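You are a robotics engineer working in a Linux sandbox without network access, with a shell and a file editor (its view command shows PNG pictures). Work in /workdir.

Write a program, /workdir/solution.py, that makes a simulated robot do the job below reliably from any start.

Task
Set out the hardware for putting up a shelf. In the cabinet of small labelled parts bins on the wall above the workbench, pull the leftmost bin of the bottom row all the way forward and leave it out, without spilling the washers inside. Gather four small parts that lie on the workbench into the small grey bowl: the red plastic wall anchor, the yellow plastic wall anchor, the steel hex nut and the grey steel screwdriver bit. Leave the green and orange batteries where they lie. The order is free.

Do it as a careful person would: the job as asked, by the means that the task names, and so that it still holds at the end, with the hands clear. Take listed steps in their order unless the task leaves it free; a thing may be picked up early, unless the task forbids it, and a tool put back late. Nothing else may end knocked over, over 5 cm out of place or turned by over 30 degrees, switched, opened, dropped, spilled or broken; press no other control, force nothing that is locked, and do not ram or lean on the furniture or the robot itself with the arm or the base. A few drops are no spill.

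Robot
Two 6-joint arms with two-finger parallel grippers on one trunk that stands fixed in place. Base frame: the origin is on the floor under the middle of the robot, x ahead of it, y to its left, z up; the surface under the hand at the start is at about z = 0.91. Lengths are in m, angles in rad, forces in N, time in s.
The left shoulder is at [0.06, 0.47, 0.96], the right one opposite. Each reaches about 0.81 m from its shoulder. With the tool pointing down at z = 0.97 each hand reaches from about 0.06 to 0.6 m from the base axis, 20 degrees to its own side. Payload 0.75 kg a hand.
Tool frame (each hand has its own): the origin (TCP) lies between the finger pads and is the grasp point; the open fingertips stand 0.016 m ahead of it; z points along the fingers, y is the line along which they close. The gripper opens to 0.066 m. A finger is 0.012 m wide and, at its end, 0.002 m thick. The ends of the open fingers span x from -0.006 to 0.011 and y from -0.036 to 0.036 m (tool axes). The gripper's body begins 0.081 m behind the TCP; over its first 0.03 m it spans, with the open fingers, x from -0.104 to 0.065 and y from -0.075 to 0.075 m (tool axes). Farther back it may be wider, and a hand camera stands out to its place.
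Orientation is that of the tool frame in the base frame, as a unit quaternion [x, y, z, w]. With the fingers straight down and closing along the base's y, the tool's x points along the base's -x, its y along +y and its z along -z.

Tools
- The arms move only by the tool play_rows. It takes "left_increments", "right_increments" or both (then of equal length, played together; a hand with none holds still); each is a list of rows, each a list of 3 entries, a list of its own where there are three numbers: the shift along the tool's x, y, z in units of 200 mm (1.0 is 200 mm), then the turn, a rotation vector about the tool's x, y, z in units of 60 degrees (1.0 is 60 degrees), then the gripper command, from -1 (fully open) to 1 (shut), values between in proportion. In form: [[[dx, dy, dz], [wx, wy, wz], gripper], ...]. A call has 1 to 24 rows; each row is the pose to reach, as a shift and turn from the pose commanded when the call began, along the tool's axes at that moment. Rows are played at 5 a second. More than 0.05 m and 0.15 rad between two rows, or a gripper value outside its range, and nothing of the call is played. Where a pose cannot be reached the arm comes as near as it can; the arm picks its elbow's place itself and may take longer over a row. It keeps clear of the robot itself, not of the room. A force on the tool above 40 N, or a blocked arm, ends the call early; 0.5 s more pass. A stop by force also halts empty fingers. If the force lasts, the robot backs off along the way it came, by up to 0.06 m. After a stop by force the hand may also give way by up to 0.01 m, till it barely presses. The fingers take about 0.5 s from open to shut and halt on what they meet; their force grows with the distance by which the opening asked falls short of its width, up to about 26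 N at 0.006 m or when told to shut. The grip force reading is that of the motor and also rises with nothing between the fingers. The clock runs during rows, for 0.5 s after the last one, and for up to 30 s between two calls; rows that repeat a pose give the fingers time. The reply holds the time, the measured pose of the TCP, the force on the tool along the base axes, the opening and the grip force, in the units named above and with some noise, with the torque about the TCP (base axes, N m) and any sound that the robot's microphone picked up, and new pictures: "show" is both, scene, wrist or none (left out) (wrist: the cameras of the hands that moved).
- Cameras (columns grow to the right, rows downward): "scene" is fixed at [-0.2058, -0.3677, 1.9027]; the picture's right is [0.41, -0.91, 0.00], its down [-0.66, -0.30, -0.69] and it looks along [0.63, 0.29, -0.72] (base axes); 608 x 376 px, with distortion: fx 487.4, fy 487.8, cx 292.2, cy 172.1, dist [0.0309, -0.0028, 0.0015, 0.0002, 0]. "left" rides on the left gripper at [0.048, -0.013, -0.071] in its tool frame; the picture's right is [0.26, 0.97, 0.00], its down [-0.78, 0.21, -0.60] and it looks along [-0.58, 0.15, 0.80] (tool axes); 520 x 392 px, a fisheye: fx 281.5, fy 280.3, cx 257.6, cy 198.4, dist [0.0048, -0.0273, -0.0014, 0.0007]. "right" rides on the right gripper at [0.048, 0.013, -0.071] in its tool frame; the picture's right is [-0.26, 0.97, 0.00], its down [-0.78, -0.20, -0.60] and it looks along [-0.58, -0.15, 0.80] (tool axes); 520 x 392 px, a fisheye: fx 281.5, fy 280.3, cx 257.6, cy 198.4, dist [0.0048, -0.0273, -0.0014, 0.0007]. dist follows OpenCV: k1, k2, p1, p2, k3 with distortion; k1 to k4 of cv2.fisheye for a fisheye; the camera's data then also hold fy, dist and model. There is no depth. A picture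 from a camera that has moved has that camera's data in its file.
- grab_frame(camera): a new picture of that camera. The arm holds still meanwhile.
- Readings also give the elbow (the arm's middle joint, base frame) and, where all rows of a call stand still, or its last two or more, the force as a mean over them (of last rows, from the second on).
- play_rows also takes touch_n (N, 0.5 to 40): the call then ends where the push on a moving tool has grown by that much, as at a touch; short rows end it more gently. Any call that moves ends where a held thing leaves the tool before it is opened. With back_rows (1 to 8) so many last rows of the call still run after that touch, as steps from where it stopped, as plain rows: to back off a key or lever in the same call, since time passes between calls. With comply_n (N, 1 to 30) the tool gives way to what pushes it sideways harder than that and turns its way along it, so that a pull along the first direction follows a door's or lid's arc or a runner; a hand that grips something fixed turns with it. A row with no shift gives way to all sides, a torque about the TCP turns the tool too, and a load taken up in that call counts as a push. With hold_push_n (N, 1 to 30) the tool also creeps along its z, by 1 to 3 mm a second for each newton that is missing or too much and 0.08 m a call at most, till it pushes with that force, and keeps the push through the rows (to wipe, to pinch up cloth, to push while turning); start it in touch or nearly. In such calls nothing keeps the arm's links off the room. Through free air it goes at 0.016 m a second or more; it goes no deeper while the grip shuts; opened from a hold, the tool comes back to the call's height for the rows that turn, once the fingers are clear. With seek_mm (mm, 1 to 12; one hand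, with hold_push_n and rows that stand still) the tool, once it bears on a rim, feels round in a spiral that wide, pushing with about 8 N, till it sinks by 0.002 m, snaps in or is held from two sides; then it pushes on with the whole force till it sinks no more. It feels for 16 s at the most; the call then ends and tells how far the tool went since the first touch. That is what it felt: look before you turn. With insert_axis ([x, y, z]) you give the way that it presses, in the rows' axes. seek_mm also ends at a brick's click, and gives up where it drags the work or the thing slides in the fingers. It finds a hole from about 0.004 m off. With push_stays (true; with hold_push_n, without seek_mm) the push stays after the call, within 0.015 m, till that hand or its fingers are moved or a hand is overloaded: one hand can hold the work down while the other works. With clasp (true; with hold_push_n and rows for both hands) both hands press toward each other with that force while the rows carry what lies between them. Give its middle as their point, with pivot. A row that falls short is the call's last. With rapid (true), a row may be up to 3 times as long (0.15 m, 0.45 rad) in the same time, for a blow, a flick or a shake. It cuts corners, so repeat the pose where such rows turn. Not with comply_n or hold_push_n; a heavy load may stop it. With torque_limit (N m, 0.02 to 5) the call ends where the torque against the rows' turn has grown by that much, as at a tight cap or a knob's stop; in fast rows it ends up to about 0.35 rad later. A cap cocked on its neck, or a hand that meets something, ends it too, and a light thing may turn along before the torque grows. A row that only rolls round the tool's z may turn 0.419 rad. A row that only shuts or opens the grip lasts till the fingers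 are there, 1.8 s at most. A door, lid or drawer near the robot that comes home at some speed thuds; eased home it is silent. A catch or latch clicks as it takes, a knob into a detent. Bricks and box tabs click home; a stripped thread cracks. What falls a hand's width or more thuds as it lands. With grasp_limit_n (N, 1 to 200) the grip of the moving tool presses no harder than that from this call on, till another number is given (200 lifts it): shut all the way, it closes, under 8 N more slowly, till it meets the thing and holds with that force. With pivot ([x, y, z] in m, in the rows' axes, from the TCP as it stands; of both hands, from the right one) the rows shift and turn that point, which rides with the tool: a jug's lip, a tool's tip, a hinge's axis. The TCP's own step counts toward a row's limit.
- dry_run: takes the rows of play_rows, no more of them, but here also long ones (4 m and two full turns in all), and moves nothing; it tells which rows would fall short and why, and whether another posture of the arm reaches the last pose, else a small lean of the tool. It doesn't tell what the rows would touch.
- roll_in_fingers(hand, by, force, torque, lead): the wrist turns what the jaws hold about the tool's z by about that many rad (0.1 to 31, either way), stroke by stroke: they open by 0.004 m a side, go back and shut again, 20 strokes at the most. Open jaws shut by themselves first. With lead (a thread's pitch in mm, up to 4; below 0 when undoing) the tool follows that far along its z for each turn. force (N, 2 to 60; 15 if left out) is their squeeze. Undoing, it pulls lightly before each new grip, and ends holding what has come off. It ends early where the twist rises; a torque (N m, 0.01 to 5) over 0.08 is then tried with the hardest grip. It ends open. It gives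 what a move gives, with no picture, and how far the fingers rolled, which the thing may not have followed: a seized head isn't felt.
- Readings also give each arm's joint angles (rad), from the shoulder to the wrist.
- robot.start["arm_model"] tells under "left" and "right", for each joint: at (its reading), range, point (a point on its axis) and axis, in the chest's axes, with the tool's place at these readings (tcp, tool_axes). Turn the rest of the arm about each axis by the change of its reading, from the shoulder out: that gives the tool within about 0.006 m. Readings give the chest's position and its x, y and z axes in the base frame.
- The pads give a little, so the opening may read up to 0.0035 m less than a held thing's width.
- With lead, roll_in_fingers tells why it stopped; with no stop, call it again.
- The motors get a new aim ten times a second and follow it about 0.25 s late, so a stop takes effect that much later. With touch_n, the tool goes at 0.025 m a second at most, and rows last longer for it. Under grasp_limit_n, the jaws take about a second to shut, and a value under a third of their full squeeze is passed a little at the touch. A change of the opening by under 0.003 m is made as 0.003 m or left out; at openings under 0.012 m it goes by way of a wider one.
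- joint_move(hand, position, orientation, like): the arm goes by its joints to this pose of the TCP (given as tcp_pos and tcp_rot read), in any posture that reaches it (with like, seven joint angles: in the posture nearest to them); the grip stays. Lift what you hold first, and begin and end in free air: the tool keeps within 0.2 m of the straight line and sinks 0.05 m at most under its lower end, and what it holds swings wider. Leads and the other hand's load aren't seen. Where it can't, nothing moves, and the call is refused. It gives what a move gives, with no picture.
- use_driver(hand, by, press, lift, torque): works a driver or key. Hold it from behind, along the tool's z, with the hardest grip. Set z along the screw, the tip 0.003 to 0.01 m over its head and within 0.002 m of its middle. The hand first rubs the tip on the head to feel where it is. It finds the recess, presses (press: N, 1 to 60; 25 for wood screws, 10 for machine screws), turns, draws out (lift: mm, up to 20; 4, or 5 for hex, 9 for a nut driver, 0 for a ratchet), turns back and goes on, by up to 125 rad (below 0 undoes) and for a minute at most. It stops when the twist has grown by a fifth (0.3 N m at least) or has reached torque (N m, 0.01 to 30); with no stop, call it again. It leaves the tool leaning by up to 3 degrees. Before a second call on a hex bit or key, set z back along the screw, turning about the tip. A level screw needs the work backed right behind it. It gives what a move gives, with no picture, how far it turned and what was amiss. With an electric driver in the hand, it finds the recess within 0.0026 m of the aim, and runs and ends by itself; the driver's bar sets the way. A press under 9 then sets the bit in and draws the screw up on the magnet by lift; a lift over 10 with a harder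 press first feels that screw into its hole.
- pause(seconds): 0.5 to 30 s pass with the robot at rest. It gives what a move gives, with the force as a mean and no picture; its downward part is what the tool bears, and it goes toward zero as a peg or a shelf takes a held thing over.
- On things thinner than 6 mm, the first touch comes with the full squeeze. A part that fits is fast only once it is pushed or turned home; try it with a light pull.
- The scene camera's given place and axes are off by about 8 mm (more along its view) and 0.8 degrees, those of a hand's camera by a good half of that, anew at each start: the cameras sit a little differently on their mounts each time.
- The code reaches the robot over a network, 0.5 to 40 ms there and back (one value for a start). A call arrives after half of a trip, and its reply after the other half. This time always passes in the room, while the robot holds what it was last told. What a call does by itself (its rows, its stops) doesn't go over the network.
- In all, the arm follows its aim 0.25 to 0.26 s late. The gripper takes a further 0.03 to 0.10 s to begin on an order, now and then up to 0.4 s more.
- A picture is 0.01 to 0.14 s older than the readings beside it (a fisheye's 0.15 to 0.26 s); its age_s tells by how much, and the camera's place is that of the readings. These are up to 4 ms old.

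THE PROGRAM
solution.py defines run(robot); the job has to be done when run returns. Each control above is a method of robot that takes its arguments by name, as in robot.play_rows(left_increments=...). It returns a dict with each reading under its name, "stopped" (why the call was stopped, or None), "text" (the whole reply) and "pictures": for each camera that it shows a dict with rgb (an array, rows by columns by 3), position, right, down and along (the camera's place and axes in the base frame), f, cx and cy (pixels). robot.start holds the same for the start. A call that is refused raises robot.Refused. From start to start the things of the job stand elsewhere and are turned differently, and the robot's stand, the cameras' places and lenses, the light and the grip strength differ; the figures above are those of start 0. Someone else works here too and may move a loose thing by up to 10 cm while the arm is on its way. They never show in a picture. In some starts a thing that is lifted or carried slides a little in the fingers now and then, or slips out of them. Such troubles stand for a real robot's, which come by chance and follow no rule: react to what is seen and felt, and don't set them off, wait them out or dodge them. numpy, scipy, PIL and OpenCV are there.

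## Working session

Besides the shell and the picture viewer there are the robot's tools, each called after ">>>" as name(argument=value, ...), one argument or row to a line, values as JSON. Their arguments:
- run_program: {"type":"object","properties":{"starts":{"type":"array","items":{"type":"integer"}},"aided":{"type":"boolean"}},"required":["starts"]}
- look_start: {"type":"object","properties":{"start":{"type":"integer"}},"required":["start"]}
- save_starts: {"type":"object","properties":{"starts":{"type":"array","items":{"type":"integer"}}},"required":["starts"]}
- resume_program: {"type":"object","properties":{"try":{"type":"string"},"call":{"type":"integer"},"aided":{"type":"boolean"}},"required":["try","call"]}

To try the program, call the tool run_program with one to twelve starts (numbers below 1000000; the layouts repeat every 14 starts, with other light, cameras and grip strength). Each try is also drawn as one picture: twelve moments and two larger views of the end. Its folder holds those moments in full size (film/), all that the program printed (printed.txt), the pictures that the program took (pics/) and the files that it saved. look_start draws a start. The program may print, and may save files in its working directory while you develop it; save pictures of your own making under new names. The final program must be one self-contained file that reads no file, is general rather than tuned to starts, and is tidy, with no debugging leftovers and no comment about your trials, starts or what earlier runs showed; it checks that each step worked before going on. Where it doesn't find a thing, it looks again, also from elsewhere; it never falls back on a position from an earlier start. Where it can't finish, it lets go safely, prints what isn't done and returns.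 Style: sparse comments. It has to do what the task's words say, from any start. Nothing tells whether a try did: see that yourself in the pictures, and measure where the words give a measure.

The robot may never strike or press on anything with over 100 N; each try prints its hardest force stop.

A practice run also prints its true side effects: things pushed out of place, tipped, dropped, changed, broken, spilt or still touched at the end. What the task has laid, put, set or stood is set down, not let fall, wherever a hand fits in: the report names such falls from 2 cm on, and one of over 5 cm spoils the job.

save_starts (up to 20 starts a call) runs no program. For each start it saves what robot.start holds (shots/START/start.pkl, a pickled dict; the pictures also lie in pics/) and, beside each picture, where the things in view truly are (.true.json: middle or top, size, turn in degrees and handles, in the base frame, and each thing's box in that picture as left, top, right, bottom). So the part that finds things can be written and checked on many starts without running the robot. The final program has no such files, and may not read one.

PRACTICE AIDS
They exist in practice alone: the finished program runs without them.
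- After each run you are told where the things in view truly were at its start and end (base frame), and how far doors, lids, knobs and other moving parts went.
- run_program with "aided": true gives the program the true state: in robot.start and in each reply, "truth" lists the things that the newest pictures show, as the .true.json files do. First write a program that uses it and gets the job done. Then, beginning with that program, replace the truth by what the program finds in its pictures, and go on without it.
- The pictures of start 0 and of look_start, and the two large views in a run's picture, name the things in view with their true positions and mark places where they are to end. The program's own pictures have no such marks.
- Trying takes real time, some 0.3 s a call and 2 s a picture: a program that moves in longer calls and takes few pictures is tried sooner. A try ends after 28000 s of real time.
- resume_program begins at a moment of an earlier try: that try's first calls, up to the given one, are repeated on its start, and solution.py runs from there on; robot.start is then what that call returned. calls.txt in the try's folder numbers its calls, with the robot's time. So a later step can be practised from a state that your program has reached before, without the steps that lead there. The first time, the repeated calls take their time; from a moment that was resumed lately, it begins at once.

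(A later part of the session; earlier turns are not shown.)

>>> run_program(
  starts=[1004,1008,1010,1012],
)

```text
start 1004: the program ran to its end; ended at 1769 s after 1648 calls; force stops 0; side effects: none; picture: runs/016_start1004/film.png
truly, at the start (base frame, m): grommets drawer middle [0.826, -0.474, 1.146], slid to 0.0 (shut 0.0, open 0.09); wall anchor middle [0.392, 0.11, 0.914], turned -149.0 degrees; small bowl middle [0.348, -0.002, 0.937], turned 75.0 degrees; wall anchor middle [0.334, 0.254, 0.914], turned -179.0 degrees; hex nut middle [0.413, -0.335, 0.914], turned 0.0 degrees; driver bit middle [0.33, -0.217, 0.914], turned 139.0 degrees; dehydrator dial middle [0.528, 0.58, 1.12], turned to 0.0 degrees (shut 0.0, open 120.0); empty can middle [0.635, -0.51, 0.975], turned 30.0 degrees; empty can middle [0.635, -0.42, 0.975], turned -110.0 degrees; AA battery middle [0.508, -0.231, 0.917], turned -16.0 degrees; AA battery middle [0.471, -0.18, 0.917], turned -66.0 degrees; top drying tray middle [0.642, 0.68, 1.029], slid to 0.0 (shut 0.0, open 0.2); recycling crate middle [0.68, -0.51, 0.97], turned -90.0 degrees; middle drying tray middle [0.642, 0.68, 0.967], slid to 0.0 (shut 0.0, open 0.2); spare drill battery middle [0.495, 0.13, 0.934], turned -85.0 degrees
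truly, at the end (base frame, m): grommets drawer middle [0.736, -0.474, 1.146], slid to 0.09 (shut 0.0, open 0.09); wall anchor middle [0.345, -0.024, 0.923], turned -140.0 degrees; small bowl middle [0.343, -0.023, 0.94], turned 71.0 degrees; wall anchor middle [0.367, 0.047, 0.914], turned 44.0 degrees; hex nut middle [0.356, -0.007, 0.922], turned -152.0 degrees; driver bit middle [0.296, -0.044, 0.913], turned 134.0 degrees; spare drill battery middle [0.5, 0.128, 0.934], turned -86.0 degrees; AA battery middle [0.514, -0.033, 0.917], turned -55.0 degrees; AA battery middle [0.58, -0.02, 0.917], turned -90.0 degrees; AA battery middle [0.543, -0.092, 0.917], turned 43.0 degrees; AA battery middle [0.519, -0.141, 0.917], turned 147.0 degrees; AA battery middle [0.471, -0.18, 0.917], turned -66.0 degrees; AA battery middle [0.508, -0.231, 0.917], turned -16.0 degrees; AA battery charger middle [0.705, 0.02, 0.926], turned -90.0 degrees; empty can middle [0.635, -0.51, 0.975], turned 30.0 degrees; empty can middle [0.635, -0.42, 0.975], turned -110.0 degrees
truly, parts that move: grommets drawer slides from 0 (shut) to 90 (open) mm: 0 at the start, 0 to 90 on the way, 90 at the end; dehydrator dial turns from 0 (shut) to 120 (open) degrees: 0 at the start, 0 to 0 on the way, 0 at the end; top drying tray slides from 0 (shut) to 200 (open) mm: 0 at the start, 0 to 0 on the way, 0 at the end; middle drying tray slides from 0 (shut) to 200 (open) mm: 0 at the start, 0 to 0 on the way, 0 at the end; test key slides from 0 (shut) to 2 (open) mm: -0 at the start, -0 to -0 on the way, -0 at the end; workbench top drawer slides from 0 (shut) to 420 (open) mm: 0 at the start, 0 to 0 on the way, 0 at the end; left bracket screw head turns from 0 (shut) to 360 (open) degrees: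 0 at the start, 0 to 0 on the way, 0 at the end; left bracket screw slides from 0 (shut) to 16 (open) mm: 0 at the start, 0 to 0 on the way, 0 at the end
hex nut: it slipped from the fingers
screwdriver bit: it slipped from the fingers
red anchor: it slipped from the fingers
yellow anchor: it slipped from the fingers
yellow anchor: the grasp missed
yellow anchor: the grasp missed
yellow anchor: the grasp missed
yellow anchor: the grasp missed
yellow anchor: the grasp missed
yellow anchor: the grasp missed
yellow anchor: the grasp missed
yellow anchor: the grasp missed
yellow anchor: the grasp missed
yellow anchor: the grasp missed
yellow anchor: the grasp missed
yellow anchor: the grasp missed
yellow anchor: the grasp missed
yellow anchor: the grasp missed
yellow anchor: the grasp missed
yellow anchor: the grasp missed
yellow anchor: the grasp missed
yellow anchor: the grasp missed
yellow anchor: the grasp missed
yellow anchor: the grasp missed
yellow anchor: the grasp missed
yellow anchor: the grasp missed
yellow anchor: the grasp missed
yellow anchor: the grasp missed
yellow anchor: the grasp missed
yellow anchor: the grasp missed
yellow anchor: the grasp missed
yellow anchor: the grasp missed
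yellow anchor: the grasp missed
yellow anchor: the grasp missed
yellow anchor: the grasp missed
yellow anchor: the grasp missed
yellow anchor: the grasp missed
yellow anchor: the grasp missed
Not done: the hex nut is not known to be in the bowl.
Not done: the screwdriver bit is not known to be in the bowl.
Not done: the yellow anchor is not known to be in the bowl.

start 1008: the program ran to its end; ended at 579 s after 370 calls; force stops 0; side effects: none; picture: runs/016_start1008/film.png
truly, at the start (base frame, m): grommets drawer middle [0.826, -0.474, 1.146], slid to 0.0 (shut 0.0, open 0.09); wall anchor middle [0.274, 0.031, 0.914], turned 142.0 degrees; small bowl middle [0.381, -0.07, 0.937], turned -175.0 degrees; wall anchor middle [0.291, 0.177, 0.914], turned -153.0 degrees; hex nut middle [0.469, -0.23, 0.914], turned -4.0 degrees; driver bit middle [0.362, -0.185, 0.914], turned -83.0 degrees; dehydrator dial middle [0.528, 0.58, 1.12], turned to 0.0 degrees (shut 0.0, open 120.0); empty can middle [0.635, -0.51, 0.975], turned 30.0 degrees; empty can middle [0.635, -0.42, 0.975], turned -110.0 degrees; AA battery middle [0.508, -0.231, 0.917], turned -16.0 degrees; AA battery middle [0.471, -0.18, 0.917], turned -66.0 degrees; top drying tray middle [0.642, 0.68, 1.029], slid to 0.0 (shut 0.0, open 0.2); recycling crate middle [0.68, -0.51, 0.97], turned -90.0 degrees; middle drying tray middle [0.642, 0.68, 0.967], slid to 0.0 (shut 0.0, open 0.2)
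truly, at the end (base frame, m): grommets drawer middle [0.736, -0.474, 1.146], slid to 0.09 (shut 0.0, open 0.09); wall anchor middle [0.339, -0.02, 0.914], turned 71.0 degrees; small bowl middle [0.381, -0.07, 0.937], turned -175.0 degrees; wall anchor middle [0.388, -0.059, 0.925], turned -41.0 degrees; hex nut middle [0.384, -0.078, 0.921], turned -39.0 degrees; driver bit middle [0.374, -0.063, 0.92], turned 141.0 degrees; dehydrator dial middle [0.528, 0.58, 1.12], turned to 0.0 degrees (shut 0.0, open 120.0); empty can middle [0.635, -0.51, 0.975], turned 30.0 degrees; empty can middle [0.635, -0.42, 0.975], turned -110.0 degrees; AA battery middle [0.508, -0.231, 0.917], turned -16.0 degrees; flat washer middle [0.709, -0.474, 1.134], turned -180.0 degrees; AA battery middle [0.471, -0.18, 0.917], turned -66.0 degrees; top drying tray middle [0.642, 0.68, 1.029], slid to 0.0 (shut 0.0, open 0.2); recycling crate middle [0.68, -0.51, 0.97], turned -90.0 degrees; flat washer middle [0.739, -0.474, 1.134], turned -180.0 degrees; middle drying tray middle [0.642, 0.68, 0.967], slid to 0.0 (shut 0.0, open 0.2)
truly, parts that move: grommets drawer slides from 0 (shut) to 90 (open) mm: 0 at the start, 0 to 90 on the way, 90 at the end; dehydrator dial turns from 0 (shut) to 120 (open) degrees: 0 at the start, 0 to 0 on the way, 0 at the end; top drying tray slides from 0 (shut) to 200 (open) mm: 0 at the start, 0 to 0 on the way, 0 at the end; middle drying tray slides from 0 (shut) to 200 (open) mm: 0 at the start, 0 to 0 on the way, 0 at the end; right bracket screw head turns from 0 (shut) to 360 (open) degrees: 0 at the start, 0 to 0 on the way, 0 at the end; test key slides from 0 (shut) to 2 (open) mm: -0 at the start, -0 to -0 on the way, -0 at the end; workbench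 top drawer slides from 0 (shut) to 420 (open) mm: 0 at the start, 0 to 0 on the way, 0 at the end; bumpers drawer slides from 0 (shut) to 90 (open) mm: 0 at the start, 0 to 0 on the way, 0 at the end
hex nut: it slipped from the fingers
screwdriver bit: it slipped from the fingers
red anchor: it slipped from the fingers
yellow anchor: it slipped from the fingers
Not done: the red anchor is not known to be in the bowl.

start 1010: the program ran to its end; ended at 1017 s after 833 calls; force stops 0; side effects: none; picture: runs/016_start1010/film.png
truly, at the start (base frame, m): grommets drawer middle [0.826, -0.474, 1.146], slid to 0.0 (shut 0.0, open 0.09); wall anchor middle [0.274, 0.105, 0.914], turned 176.0 degrees; small bowl middle [0.369, -0.036, 0.937], turned -48.0 degrees; wall anchor middle [0.428, 0.236, 0.914], turned 12.0 degrees; hex nut middle [0.272, -0.419, 0.914], turned 149.0 degrees; driver bit middle [0.275, -0.317, 0.914], turned -9.0 degrees; dehydrator dial middle [0.528, 0.58, 1.12], turned to 0.0 degrees (shut 0.0, open 120.0); middle bracket screw head middle [0.38, -0.71, 0.97], turned to 0.0 degrees (shut 0.0, open 360.0); empty can middle [0.635, -0.51, 0.975], turned 30.0 degrees; empty can middle [0.635, -0.42, 0.975], turned -110.0 degrees; AA battery middle [0.508, -0.231, 0.917], turned -16.0 degrees; AA battery middle [0.471, -0.18, 0.917], turned -66.0 degrees; top drying tray middle [0.642, 0.68, 1.029], slid to 0.0 (shut 0.0, open 0.2); recycling crate middle [0.68, -0.51, 0.97], turned -90.0 degrees; middle drying tray middle [0.642, 0.68, 0.967], slid to 0.0 (shut 0.0, open 0.2)
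truly, at the end (base frame, m): grommets drawer middle [0.736, -0.474, 1.146], slid to 0.09 (shut 0.0, open 0.09); wall anchor middle [0.364, -0.042, 0.925], turned -159.0 degrees; small bowl middle [0.369, -0.04, 0.937], turned -47.0 degrees; wall anchor middle [0.381, -0.037, 0.921], turned 28.0 degrees; hex nut middle [0.353, -0.085, 0.914], turned 93.0 degrees; driver bit middle [0.358, -0.032, 0.92], turned -31.0 degrees; dehydrator dial middle [0.528, 0.58, 1.12], turned to 0.0 degrees (shut 0.0, open 120.0); left bracket screw head middle [0.38, -0.65, 0.97], turned to 0.0 degrees (shut 0.0, open 360.0); middle bracket screw head middle [0.38, -0.71, 0.97], turned to 0.0 degrees (shut 0.0, open 360.0); empty can middle [0.635, -0.51, 0.975], turned 30.0 degrees; empty can middle [0.635, -0.42, 0.975], turned -110.0 degrees; AA battery middle [0.508, -0.231, 0.917], turned -16.0 degrees; AA battery middle [0.471, -0.18, 0.917], turned -66.0 degrees; top drying tray middle [0.642, 0.68, 1.029], slid to 0.0 (shut 0.0, open 0.2); recycling crate middle [0.68, -0.51, 0.97], turned -90.0 degrees; middle drying tray middle [0.642, 0.68, 0.967], slid to 0.0 (shut 0.0, open 0.2)
truly, parts that move: grommets drawer slides from 0 (shut) to 90 (open) mm: 0 at the start, 0 to 90 on the way, 90 at the end; dehydrator dial turns from 0 (shut) to 120 (open) degrees: 0 at the start, 0 to 0 on the way, 0 at the end; middle bracket screw head turns from 0 (shut) to 360 (open) degrees: 0 at the start, 0 to 0 on the way, 0 at the end; top drying tray slides from 0 (shut) to 200 (open) mm: 0 at the start, 0 to 0 on the way, 0 at the end; middle drying tray slides from 0 (shut) to 200 (open) mm: 0 at the start, 0 to 0 on the way, 0 at the end; right bracket screw head turns from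 0 (shut) to 360 (open) degrees: 0 at the start, 0 to 0 on the way, 0 at the end; test key slides from 0 (shut) to 2 (open) mm: -0 at the start, -0 to -0 on the way, -0 at the end; left bracket screw head turns from 0 (shut) to 360 (open) degrees: 0 at the start, 0 to 0 on the way, 0 at the end
hex nut: it slipped from the fingers
screwdriver bit: it slipped from the fingers
red anchor: it slipped from the fingers
yellow anchor: it slipped from the fingers
yellow anchor: the grasp missed
yellow anchor: the grasp missed
yellow anchor: the move was cut short
yellow anchor: the move was cut short
yellow anchor: the grasp missed
yellow anchor: the grasp missed
yellow anchor: the grasp missed
yellow anchor: the move was cut short
yellow anchor: the grasp missed
yellow anchor: the grasp missed
yellow anchor: the grasp missed
Not done: the hex nut is not known to be in the bowl.

start 1012: the program ran to its end; ended at 384 s after 314 calls; force stops 0; side effects: none; picture: runs/016_start1012/film.png
truly, at the start (base frame, m): grommets drawer middle [0.826, -0.474, 1.146], slid to 0.0 (shut 0.0, open 0.09); wall anchor middle [0.364, 0.077, 0.914], turned 175.0 degrees; small bowl middle [0.328, -0.04, 0.937], turned 24.0 degrees; wall anchor middle [0.357, 0.291, 0.914], turned -152.0 degrees; hex nut middle [0.391, -0.207, 0.914], turned -82.0 degrees; driver bit middle [0.342, -0.345, 0.914], turned -149.0 degrees; dehydrator dial middle [0.528, 0.58, 1.12], turned to 0.0 degrees (shut 0.0, open 120.0); left bracket screw head middle [0.38, -0.65, 0.97], turned to 0.0 degrees (shut 0.0, open 360.0); middle bracket screw head middle [0.38, -0.71, 0.97], turned to 0.0 degrees (shut 0.0, open 360.0); right bracket screw head middle [0.38, -0.77, 0.954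], turned to 0.0 degrees (shut 0.0, open 360.0); empty can middle [0.635, -0.51, 0.975], turned 30.0 degrees; empty can middle [0.635, -0.42, 0.975], turned -110.0 degrees; AA battery middle [0.508, -0.231, 0.917], turned -16.0 degrees; AA battery middle [0.471, -0.18, 0.917], turned -66.0 degrees; top drying tray middle [0.642, 0.68, 1.029], slid to 0.0 (shut 0.0, open 0.2); recycling crate middle [0.68, -0.51, 0.97], turned -90.0 degrees
truly, at the end (base frame, m): grommets drawer middle [0.736, -0.474, 1.146], slid to 0.09 (shut 0.0, open 0.09); wall anchor middle [0.326, -0.04, 0.926], turned 32.0 degrees; small bowl middle [0.328, -0.04, 0.937], turned 24.0 degrees; wall anchor middle [0.335, -0.035, 0.928], turned 24.0 degrees; hex nut middle [0.344, -0.053, 0.921], turned -26.0 degrees; driver bit middle [0.321, -0.037, 0.92], turned -30.0 degrees; dehydrator dial middle [0.528, 0.58, 1.12], turned to 0.0 degrees (shut 0.0, open 120.0); left bracket screw head middle [0.38, -0.65, 0.97], turned to 0.0 degrees (shut 0.0, open 360.0); middle bracket screw head middle [0.38, -0.71, 0.97], turned to 0.0 degrees (shut 0.0, open 360.0); middle bracket screw middle [0.38, -0.71, 0.96], slid to 0.0 (shut 0.0, open 0.016); right bracket screw head middle [0.38, -0.77, 0.954], turned to 0.0 degrees (shut 0.0, open 360.0); empty can middle [0.635, -0.51, 0.975], turned 30.0 degrees; empty can middle [0.635, -0.42, 0.975], turned -110.0 degrees; AA battery middle [0.508, -0.231, 0.917], turned -16.0 degrees; AA battery middle [0.471, -0.18, 0.917], turned -66.0 degrees; top drying tray middle [0.642, 0.68, 1.029], slid to 0.0 (shut 0.0, open 0.2)
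truly, parts that move: grommets drawer slides from 0 (shut) to 90 (open) mm: 0 at the start, 0 to 90 on the way, 90 at the end; dehydrator dial turns from 0 (shut) to 120 (open) degrees: 0 at the start, 0 to 0 on the way, 0 at the end; left bracket screw head turns from 0 (shut) to 360 (open) degrees: 0 at the start, 0 to 0 on the way, 0 at the end; middle bracket screw head turns from 0 (shut) to 360 (open) degrees: 0 at the start, 0 to 0 on the way, 0 at the end; right bracket screw head turns from 0 (shut) to 360 (open) degrees: 0 at the start, 0 to 0 on the way, 0 at the end; top drying tray slides from 0 (shut) to 200 (open) mm: 0 at the start, 0 to 0 on the way, 0 at the end; middle bracket screw slides from 0 (shut) to 16 (open) mm: 0 at the start, 0 to 0 on the way, 0 at the end; test key slides from 0 (shut) to 2 (open) mm: -0 at the start, -0 to -0 on the way, -0 at the end
hex nut: it slipped from the fingers
hex nut: the grasp missed
screwdriver bit: it slipped from the fingers
red anchor: it slipped from the fingers
yellow anchor: it slipped from the fingers
Done: the four parts are in the bowl and the bin is out.
```

```bash
cd /workdir && cat build.sh && wc -l dev/*.py && sed -n 1,450p dev/main.py
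```

```text
#!/bin/sh
if [ "$1" = clean ]; then cp dev/main.py solution.py; else cat dev/main.py dev/debug.py $1 > solution.py; fi
python3 -m pyflakes dev/main.py 2>/dev/null; python3 -m py_compile solution.py
    40 dev/data.py
    51 dev/debug.py
    19 dev/e1.py
    56 dev/e2.py
    50 dev/e3.py
    89 dev/e4.py
    21 dev/faults.py
    14 dev/faults2.py
    36 dev/geo.py
    15 dev/kin.py
    55 dev/lib0.py
    57 dev/lib1.py
   865 dev/main.py
   815 dev/main_v1.py
   849 dev/main_v2.py
   265 dev/see.py
    26 dev/x1.py
    26 dev/x2.py
  3349 total
"""Gather four small parts into the grey bowl and pull out the lower left bin of the wall cabinet."""
import time
from collections import namedtuple

import cv2
import numpy as np
from scipy.optimize import least_squares
from scipy.spatial.transform import Rotation as Rot

# least: score that counts as seen; held: range of the opening on it; beside: its place off the bowl's middle.
Kind = namedtuple("Kind", "length width tint least held beside hexagon", defaults=[False])
Sighting = namedtuple("Sighting", "score xy yaw")

BENCH = 0.91
HOVER, CARRY = 1.05, 1.015
UP = np.array([0.0, 0.0, 1.0])

# Tints are log(R/G) and log(G/B), less those of the wood.
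GREY, RED, YELLOW = (-0.14, -0.24), (0.55, -0.25), (-0.08, 0.45)
PARTS = {
    "hex nut": Kind(0.020, 0.020, GREY, 0.6, (0.0155, 0.024), -0.008, hexagon=True),
    "screwdriver bit": Kind(0.050, 0.007, GREY, 0.6, (0.003, 0.010), 0.009),
    "red anchor": Kind(0.035, 0.009, RED, 0.45, (0.003, 0.012), -0.007),
    "yellow anchor": Kind(0.035, 0.009, YELLOW, 0.55, (0.003, 0.012), 0.007),
}
BOWL_RADIUS, BOWL_HEIGHT, BOWL_FLOOR = 0.06, 0.053, 0.007

# The cabinet, from the lower left corner of its bins' fronts.
BIN_WIDTH, BIN_HEIGHT, COLUMN_PITCH, ROW_PITCH, ROWS, COLUMNS = 0.072, 0.0505, 0.078, 0.0625, 3, 5
TAB_ROOT, TAB_SIZE = np.array([0.0, -BIN_WIDTH / 2, 0.0125]), np.array([0.0167, 0.0272, 0.0027])
BIN_TRAVEL = 0.09

OPEN, TOOL_LENGTH, LINK, WRIST_REACH = 0.066, 0.2, 0.303, 0.58
LEANS = np.radians(np.arange(60))
# How far waist, shoulder (per metre of reach) and elbow trail their command.
PLAY = np.array([0.002, 0.044, 0.007])
# A finger in tool axes: x, y outward from its pad, z.
FINGERTIP = np.array([0.004, 0.0, 0.016])
TIP_NEAR, TIP_FAR = (0.0087, 0.0, 0.016), (-0.0007, -0.0005, 0.016)
KNEE, SPINE = (0.0186, 0.0238, -0.0353), (-0.029, 0.0079, -0.05)
FINGER = [TIP_NEAR, TIP_FAR, KNEE, SPINE, (0.0185, 0.006, -0.037), (0.025, 0.027, -0.042),
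          (0.025, 0.027, -0.058), (0.019, 0.006, -0.07), (-0.04, 0.009, -0.07), (-0.04, 0.027, -0.07)]


class StepFailed(Exception):
    pass


def wrap(angle, period=2 * np.pi):
    return (angle + period / 2) % period - period / 2


def heading(yaw):
    return np.array([np.cos(yaw), np.sin(yaw)])


def pointing_down(yaw, lean=(0, 0)):
    """Tool axes with the hand camera's back to yaw and the fingers swung towards lean (rad)."""
    swing = Rot.from_rotvec([lean[1], -lean[0], 0]) * Rot.from_rotvec(yaw * UP)
    return swing.as_matrix() @ np.diag([-1.0, 1.0, -1.0])


def backed(point, rotation, height):
    """The point, drawn back along the tool's axis till it is so much higher."""
    return point + height * rotation[:, 2] / rotation[2, 2]


def finger_points(points, side, opening):
    return np.array(points) * [1, side, 1] + [0, side * opening / 2, 0]


def along_edges(edges, count=12):
    edges, t = np.array(edges, float), np.linspace(0.08, 0.92, count)[:, None, None]
    points = (edges[:, 0] * (1 - t) + edges[:, 1] * t).reshape(-1, edges.shape[2])
    return points, np.tile(edges[:, 1] - edges[:, 0], (count, 1))


def ramp(x, low, high):
    return np.clip((x - low) / (high - low), 0, 1).astype(np.float32)


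def blur(image, sigma):
    return cv2.GaussianBlur(image, (0, 0), sigma)


def offsets(half, pitch):
    n = round(half / pitch)
    return np.stack(np.mgrid[-n:n + 1, -n:n + 1], -1) * pitch


def mean_over(image, region):
    return cv2.filter2D(image, -1, np.float32(region / region.sum()), borderType=cv2.BORDER_CONSTANT)


class View:
    """A hand camera's picture, with the tool's pose and the pixels that show the room."""

    def __init__(self, picture, position, rotation, opening):
        self.rgb = picture["rgb"].astype(np.float32)
        self.light = blur(np.log(self.rgb[..., 0] + 10), 0.7)
        self.origin = np.array(picture["position"], float)
        self.axes = Rot.from_matrix(np.transpose([picture[k] for k in ("right", "down", "along")])).as_matrix()
        self.focal = np.array([picture["f"], picture["fy"]])
        self.centre = np.array([picture["cx"], picture["cy"]])
        self.dist = np.r_[picture["dist"][::-1], 1]
        self.position, self.rotation, self.opening = position, rotation, opening
        self.seen = cv2.erode(np.uint8(self.rgb.max(2) > 3), np.ones((7, 7), np.uint8))

    def project(self, points):
        q = (points - self.origin) @ self.axes
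        r = np.hypot(q[..., 0], q[..., 1]) + 1e-12
        angle = np.arctan2(r, q[..., 2])
        radius = np.where(angle < 1.25, angle * np.polyval(self.dist, angle ** 2), 5.0)
        return q[..., :2] * (radius / r)[..., None] * self.focal + self.centre

    def sample(self, points):
        uv = np.float32(self.project(points))
        return cv2.remap(self.rgb, uv, None, cv2.INTER_LINEAR), cv2.remap(self.seen, uv, None, cv2.INTER_NEAREST) > 0

    def from_tool(self, points):
        return points @ self.rotation.T + self.position

    def mount(self, shift):
        """Move the camera to its true place on the hand and mask the fingers."""
        self.origin += self.rotation @ shift
        for side in (-1, 1):
            corners = self.from_tool(finger_points(FINGER, side, self.opening))
            uv = self.project(np.linspace(corners[:, None], corners[None], 8).reshape(-1, 3))
            hull = cv2.convexHull(np.int32(uv[np.abs(uv - self.centre).max(1) < 400]))
            cv2.fillPoly(self.seen, [hull], 0)
            cv2.polylines(self.seen, [hull], True, 0, 7)
        return self


def normals(view, points, directions):
    normal = (view.project(points + 0.01 * directions) - view.project(points)) @ [[0, -1], [1, 0]]
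    return normal / (np.linalg.norm(normal, axis=1, keepdims=True) + 1e-12)


def fit_edges(view, light, edges, place, start, reaches):
    """Parameters of place() that lay the edges on the picture, bright side to their left.

    Also gives the share of each edge that matches and that is in view."""
    points, directions = along_edges(edges)
    x = np.array(start, float)
    for reach in reaches:
        placed = place(x, points)
        uv, normal = view.project(placed), normals(view, placed, place(x, points + directions) - placed)
        steps = np.arange(-reach - 1, reach + 1.1, 0.5)
        probes = np.float32(uv[:, None] + steps[:, None] * normal[:, None])
        profile = cv2.remap(light, probes, None, cv2.INTER_LINEAR)
        clear = cv2.remap(view.seen, probes, None, cv2.INTER_NEAREST).all(1)
        rise = profile[:, 4:] - profile[:, :-4]
        good = clear & (rise.max(1) > 0.15)
        weight = np.maximum(rise - 0.7 * rise.max(1, keepdims=True), 0) + 1e-9
        found = uv + normal * (weight @ steps[2:-2] / weight.sum(1))[:, None]

        def misses(x):
            return np.r_[good * np.sum((view.project(place(x, points)) - found) * normal, 1), 20 * (x - start)]

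        x = least_squares(misses, x, loss="cauchy", x_scale=0.001).x
    hit = good & (np.abs(misses(x)[:len(points)]) < 1.2)
    return x, hit.reshape(-1, len(edges)).mean(0), clear.reshape(-1, len(edges)).mean(0)


def camera_shift(views):
    """Where the camera sits against its given place, from the outline of the open fingers."""
    view, light = views[0], np.max([v.light for v in views], axis=0)
    edges = [finger_points(edge[::-side], side, view.opening) for side in (-1, 1)
             for edge in ((KNEE, TIP_NEAR), (TIP_NEAR, TIP_FAR), (TIP_FAR, SPINE))]

    def place(shift, points):
        return view.from_tool(points - shift)

    points, directions = along_edges(edges)
    normal = normals(view, place(0, points), directions @ view.rotation.T)
    shifts = np.mgrid[-9:10, -9:10, -9:10].reshape(3, -1).T * 0.0018
    uv, soft = view.project(place(shifts[:, None], points)), blur(light, 3)
    outer, inner = (cv2.remap(soft, np.float32(uv + k * normal), None, cv2.INTER_LINEAR,
                              borderMode=cv2.BORDER_REPLICATE) for k in (4, -4))
    start = shifts[(outer - inner).mean(1).argmax()]
    return fit_edges(view, light, edges, place, start, (6, 4, 2))[0]


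class Plan:
    """A view redrawn on a level plane, with each cell's tint against the wood of the bench."""

    def __init__(self, view, centre, half, pitch, height=0.004):
        self.pitch = pitch
        self.xy = offsets(half, pitch) + centre[:2]
        rgb, seen = view.sample(np.dstack([self.xy, np.full(self.xy.shape[:2], BENCH + height)]))
        self.seen = np.float32(seen)
        rgb = blur(rgb, 0.8) + 1
        log = np.log(rgb)
        # Bright pixels are paler than the surface they show.
        tint = log[..., :2] - log[..., 1:] + 0.31 * np.maximum(log[..., :1] - np.log(105), 0)
        wood = np.array([0.41, 0.62])
        for spread in (0.2, 0.1):
            like = seen & (np.linalg.norm(tint - wood, axis=2) < spread)
            if like.any():
                wood = np.median(tint[like], axis=0)
        self.tint = np.float32(tint - wood)
        self.light = log[..., 2] - (np.median(log[like, 2]) if like.any() else 4.0)
        self.strength = np.linalg.norm(self.tint, axis=2) + 1e-6
        self.taken = ramp(self.strength, 0.1, 0.24) * self.seen
        self.free = self.seen - self.taken + 0.4 * (1 - self.seen)
        # Gloss washes a yellow tint out, but not its hue.
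        red, green, blue = np.moveaxis(rgb, 2, 0)
        hue = (green - blue) / np.maximum(red - blue, 1)
        hue -= np.median(hue[like]) if like.any() else 0.6
        self.yellow = ramp(hue, 0.055, 0.105) * (hue < 0.3) * ramp(1 - blue / red, 0.3, 0.4) * self.seen

    def project(self, points):
        return (points - self.xy[0, 0])[..., ::-1] / self.pitch

    def likeness(self, tint):
        along = self.tint @ tint / np.linalg.norm(tint)
        return ramp(along / np.linalg.norm(tint), 0.25, 0.9) * ramp(along / self.strength, 0.7, 0.9) * self.seen

    def distance(self, xy):
        return np.linalg.norm(self.xy - xy, axis=2)

    def peaks(self, score, least, apart):
        score, found = score.copy(), []
        while score.max() > least:
            found.append(np.unravel_index(score.argmax(), score.shape))
            score[self.distance(self.xy[found[-1]]) < apart] = 0
        return found


def beyond(cells, kind, yaw):
    """How far cells lie beyond the ends and beyond the sides of a part."""
    return (np.abs(cells @ heading(yaw)) - kind.length / 2,
            np.abs(cells @ heading(yaw + np.pi / 2)) - kind.width / 2)


def find_parts(plan, name, least, alone=1.6):
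    """Places where the part's colour fills its outline with bare wood around, best first."""
    kind = PARTS[name]
    colour = np.maximum(plan.likeness(kind.tint), plan.yellow * (kind.tint == YELLOW))
    if colour.sum() * plan.pitch ** 2 < 0.3 * kind.length * kind.width:
        return []
    colour += 0.4 * (1 - plan.seen)
    cells = offsets(kind.length / 2 + 0.01, plan.pitch)
    yaws = np.arange(18) * np.pi / 18
    if kind.hexagon:
        r = np.linalg.norm(cells, axis=2)
        outlines = [((r > 0.006) & (r < 0.009), (r > 0.014) & (r < 0.019))]
    else:
        outlines = [((a < -0.002) & (b < -0.001),
                     (a < 0) * (b > 0.002) * (b < 0.006) + 2.5 * (a > 0.005) * (a < 0.01) * (b < 0))
                    for a, b in (beyond(cells, kind, yaw) for yaw in yaws)]
    scores = [mean_over(colour, body) - alone * (1 - mean_over(plan.free, around)) for body, around in outlines]
    best, turn = np.max(scores, 0), np.argmax(scores, 0)
    return [Sighting(best[at], *refine(plan, kind, plan.xy[at], yaws[turn[at]]))
            for at in plan.peaks(best, least, 0.025)]


def refine(plan, kind, xy, yaw):
    """A part's centre, and the direction of its length or of a pair of its flats."""
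    near = (plan.distance(xy) < kind.length) & (plan.seen > 0)
    cells, depth = plan.xy[near], (plan.tint @ kind.tint)[near]
    for _ in range(4):
        r = np.linalg.norm(cells - xy, axis=1)
        a, b = beyond(cells - xy, kind, yaw)
        inside = r < 0.0135 if kind.hexagon else (a < 0.005) & (b < 0.0025)
        if not inside.any():
            break
        weight = ramp(depth / np.percentile(depth[inside], 80), 0.4, 0.7) * inside + 1e-9
        if kind.hexagon:
            weight[r < 0.007] = 1
        xy = np.average(cells, 0, weight)
        order = 6 if kind.hexagon else 2
        yaw = np.angle(np.sum(weight * ((cells - xy) @ [1, 1j]) ** order)) / order
    return xy, yaw


def find_bowl(view, centre, half):
    """Pale grey discs with a round edge of the bowl's width at the height of its rim, best first."""
    plan = Plan(view, centre, half, 0.0015, BOWL_HEIGHT)
    r = np.linalg.norm(offsets(BOWL_RADIUS + 0.01, plan.pitch), axis=2) - BOWL_RADIUS
    grey = plan.likeness(GREY) * ramp(plan.light, -0.7, -0.4)
    inside, around = (mean_over(grey, ring) / np.maximum(mean_over(plan.seen, ring), 0.4)
                      for ring in ((r > -0.02) & (r < 0), (r > 0.001) & (r < 0.009)))
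    circle = heading(np.arange(37) * np.pi / 18).T
    rim, greyness = np.stack([circle[:-1], circle[1:]], 1), np.float32(7 * plan.tint @ GREY)
    bowls = []
    for at in plan.peaks(inside - around, 0.3, 0.1)[:4]:
        fit, hit, clear = fit_edges(plan, greyness, rim, lambda x, points: x[:2] + x[2] * points,
                                    np.r_[plan.xy[at], BOWL_RADIUS], (6, 3, 2))
        if abs(fit[2] - BOWL_RADIUS) < 0.008 and hit.mean() > 0.7 * max(clear.mean(), 0.35):
            bowls.append(Sighting(hit.mean(), fit[:2], 0))
    return sorted(bowls, key=lambda bowl: -bowl.score)


def find_cabinet(view):
    """The rough pose of the cabinet on the wall ahead, by the dark rails between its rows of bins."""
    pitch, top = 0.003, ROWS * ROW_PITCH
    right, up = np.mgrid[-30:131, -4:65] * pitch
    bins = (up > 0) & (up < top) & (up % ROW_PITCH < BIN_HEIGHT)
    rails = (up > -0.006) & (up < top) & ~bins
    inside, beside = (right > 0) & (right < COLUMNS * COLUMN_PITCH), right < -0.03
    regions = ((rails & inside, 1), (bins & inside, -1), (rails & beside, -0.4), (bins & beside, 0.4),
               (bins & (right < 0) & (right > -0.007), 0.25), (bins & (right > 0) & (right < 0.01), -0.25))
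    kernel = np.float32(sum(weight * region / region.sum() for region, weight in regions))
    wall = offsets(0.45, pitch)[:, 60:-60] @ [[0, -1, 0], [0, 0, 1]]
    best, pose = 0.15, None
    for depth in np.arange(0.16, 0.41, 0.02):
        for roll in np.radians([-5, -2.5, 0, 2.5, 5]):
            points = view.position + [depth, 0, 0] + wall @ Rot.from_rotvec([roll, 0, 0]).as_matrix().T
            rgb, seen = view.sample(points)
            light = np.log(rgb[..., 0] + 5) * seen
            dark = ramp(cv2.morphologyEx(light, cv2.MORPH_BLACKHAT, np.ones((9, 9), np.uint8)), 0.3, 0.9) * seen
            score = cv2.filter2D(dark, -1, kernel, anchor=(4, 30), borderType=cv2.BORDER_CONSTANT)
            at = np.unravel_index(score.argmax(), score.shape)
            if score[at] > best:
                best, pose = score[at], np.r_[points[at], roll, 0, 0]
    return pose


def posed(pose, points):
    return Rot.from_rotvec(pose[3:]).apply(points) + pose[:3]


def cabinet_edges():
    """The cabinet's left side, twice for weight, then the bins' tops and the shaded undersides of their tabs."""
    sides = [((0, 0, row * ROW_PITCH + BIN_HEIGHT), (0, 0, row * ROW_PITCH)) for row in range(ROWS)]
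    top = np.array([(0, -BIN_WIDTH, BIN_HEIGHT), (0, 0, BIN_HEIGHT)])
    tab = TAB_ROOT + np.array([(0, -1, -1), (0, 1, -1), (-2, 1, -1), (-2, -1, -1), (0, -1, -1)]) * TAB_SIZE / 2
    edges = []
    for column, row in np.ndindex(COLUMNS - 1, ROWS):
        corner = [0, -column * COLUMN_PITCH, row * ROW_PITCH]
        edges += [top + corner] + [tab[k:k + 2] + corner for k in range(4 if row else 1)]
    return 2 * sides + edges


def fit_cabinet(view, pose):
    pose, hit, clear = fit_edges(view, view.light, cabinet_edges(), posed, pose, (12, 8, 5, 3, 2))
    if hit.sum() < 0.65 * clear.sum() or hit[:ROWS].sum() < 0.6:
        raise StepFailed("the bins could not be made out")
    return pose


class Arm:
    """Moves the measured pose of one hand, leading each big joint by what its friction holds back."""

    def __init__(self, robot, side):
        self.robot, self.side = robot, side
        self.sign = 1 if side == "left" else -1
        self.shoulder = np.array([0.06, 0.47 * self.sign, 0.96])
        self.read(robot.start)
        self.home = self.position, self.rotation
        self.lead = np.zeros(3)
        self.width = OPEN
        self.camera_shift = None

    def read(self, reply):
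        self.position = np.array(reply[self.side + "_tcp_pos"])
        self.rotation = Rot.from_quat(reply[self.side + "_tcp_rot"]).as_matrix()
        self.force = np.array(reply[self.side + "_contact_force"])
        self.opening = reply[self.side + "_opening"]

    def wrist(self, point, rotation):
        return point - TOOL_LENGTH * rotation[:, 2] - self.shoulder

    def reaches(self, point, rotation, margin=0.0):
        return np.linalg.norm(self.wrist(point, rotation)) < WRIST_REACH - margin

    def joints(self, point, rotation):
        """Turn of the waist, rise of the upper arm, and rise of the forearm against it."""
        x, y, z = wrist = self.wrist(point, rotation)
        bend = np.arccos(min(np.linalg.norm(wrist), 0.6) / (2 * LINK))
        return np.array([np.arctan2(y, x), np.arctan2(z, np.hypot(x, y)) + bend, -2 * bend])

    def forearm(self):
        """The forearm's axes: along it, along the elbow's axis, and upward across it."""
        waist, upper, elbow = self.joints(self.position, self.rotation)
        return Rot.from_euler("ZY", [waist, -upper - elbow]).as_matrix().T

    def command(self, joints, lead, rotation):
        waist, upper, elbow = joints + lead
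        out, up = LINK * (heading(upper) + heading(upper + elbow))
        rotation = Rot.from_euler("ZYZ", [waist, -lead[1] - lead[2], -joints[0]]).as_matrix() @ rotation
        return self.shoulder + np.r_[out * heading(waist), up] + TOOL_LENGTH * rotation[:, 2], rotation

    def azimuth(self, point):
        return np.arctan2(point[1] - self.shoulder[1], point[0] - self.shoulder[0])

    def leaning(self, point, lean, yaw=None):
        azimuth = self.azimuth(point)
        return pointing_down(azimuth if yaw is None else yaw, lean * heading(azimuth))

    def lean(self, point, margin=0.0, heights=(0,)):
        """The least outward lean with which the tool reaches the point, drawn back to each of the heights."""
        for lean in LEANS:
            rotation = self.leaning(point, lean)
            if all(self.reaches(backed(point, rotation, height), rotation, margin) for height in heights):
                break
        return lean

    def facing(self, point, yaw=None):
        return self.leaning(point, self.lean(point, 0.012), yaw)

    def in_reach(self, point, rotation):
        return rotation if self.reaches(point, rotation) else self.facing(point, np.arctan2(*-rotation[1::-1, 0]))

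    def play(self, poses):
        """Go on from the first pose through the others; False if the arm was stopped."""
        for first in range(0, len(poses) - 1, 24):
            origin, axes = poses[first]
            rows = [[((point - origin) @ axes / 0.2).tolist(),
                     (Rot.from_matrix(axes.T @ rotation).as_rotvec() * 3 / np.pi).tolist(),
                     float(1 - 2 * self.width / OPEN)] for point, rotation in poses[first + 1:first + 25]]
            try:
                reply = self.robot.play_rows(**{self.side + "_increments": rows})
            except self.robot.Refused:
                return False
            self.read(reply)
            if reply["stopped"]:
                self.lead = np.array([0, -abs(self.lead[1]), 0])
                return False
        return True

    def move(self, target, rotation=None, width=None, step=0.035, shoulder=True):
        self.width = self.width if width is None else width
        shift = target - self.position
        turn = np.zeros(3) if rotation is None else Rot.from_matrix(rotation @ self.rotation.T).as_rotvec()
        count = int(max(np.linalg.norm(shift) / step, np.linalg.norm(turn) / 0.12)) + 1
        joints, rotation = self.joints(self.position, self.rotation), self.rotation
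        poses = [self.command(joints, self.lead, rotation)]
        for share in np.arange(1, count + 1) / count:
            point, turned = self.position + share * shift, Rot.from_rotvec(share * turn).as_matrix() @ self.rotation
            ahead = self.joints(point, turned)
            if not shoulder:
                ahead[1:] = joints[1], ahead[1] + ahead[2] - joints[1]
            play = PLAY * [1, np.linalg.norm(self.wrist(point, turned)[:2]), 1]
            moving = np.abs(ahead - joints) > 0.0005
            lead = np.where(moving, np.sign(ahead - joints) * play, self.lead * [1, shoulder, 1])
            if np.abs(lead - self.lead).max() > 0.008:
                poses += [self.command(joints, part, rotation) for part in ((self.lead + lead) / 2, lead)]
            joints, self.lead, rotation = ahead, lead, turned
            poses.append(self.command(joints, lead, rotation))
        return self.play(poses)

    def go(self, *args, **kwargs):
        if not self.move(*args, **kwargs):
            raise StepFailed("the move was cut short")

    def nudge(self, target):
        """A short, exact move. The shoulder, which has most play, rests; the tool leans a little instead."""
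```

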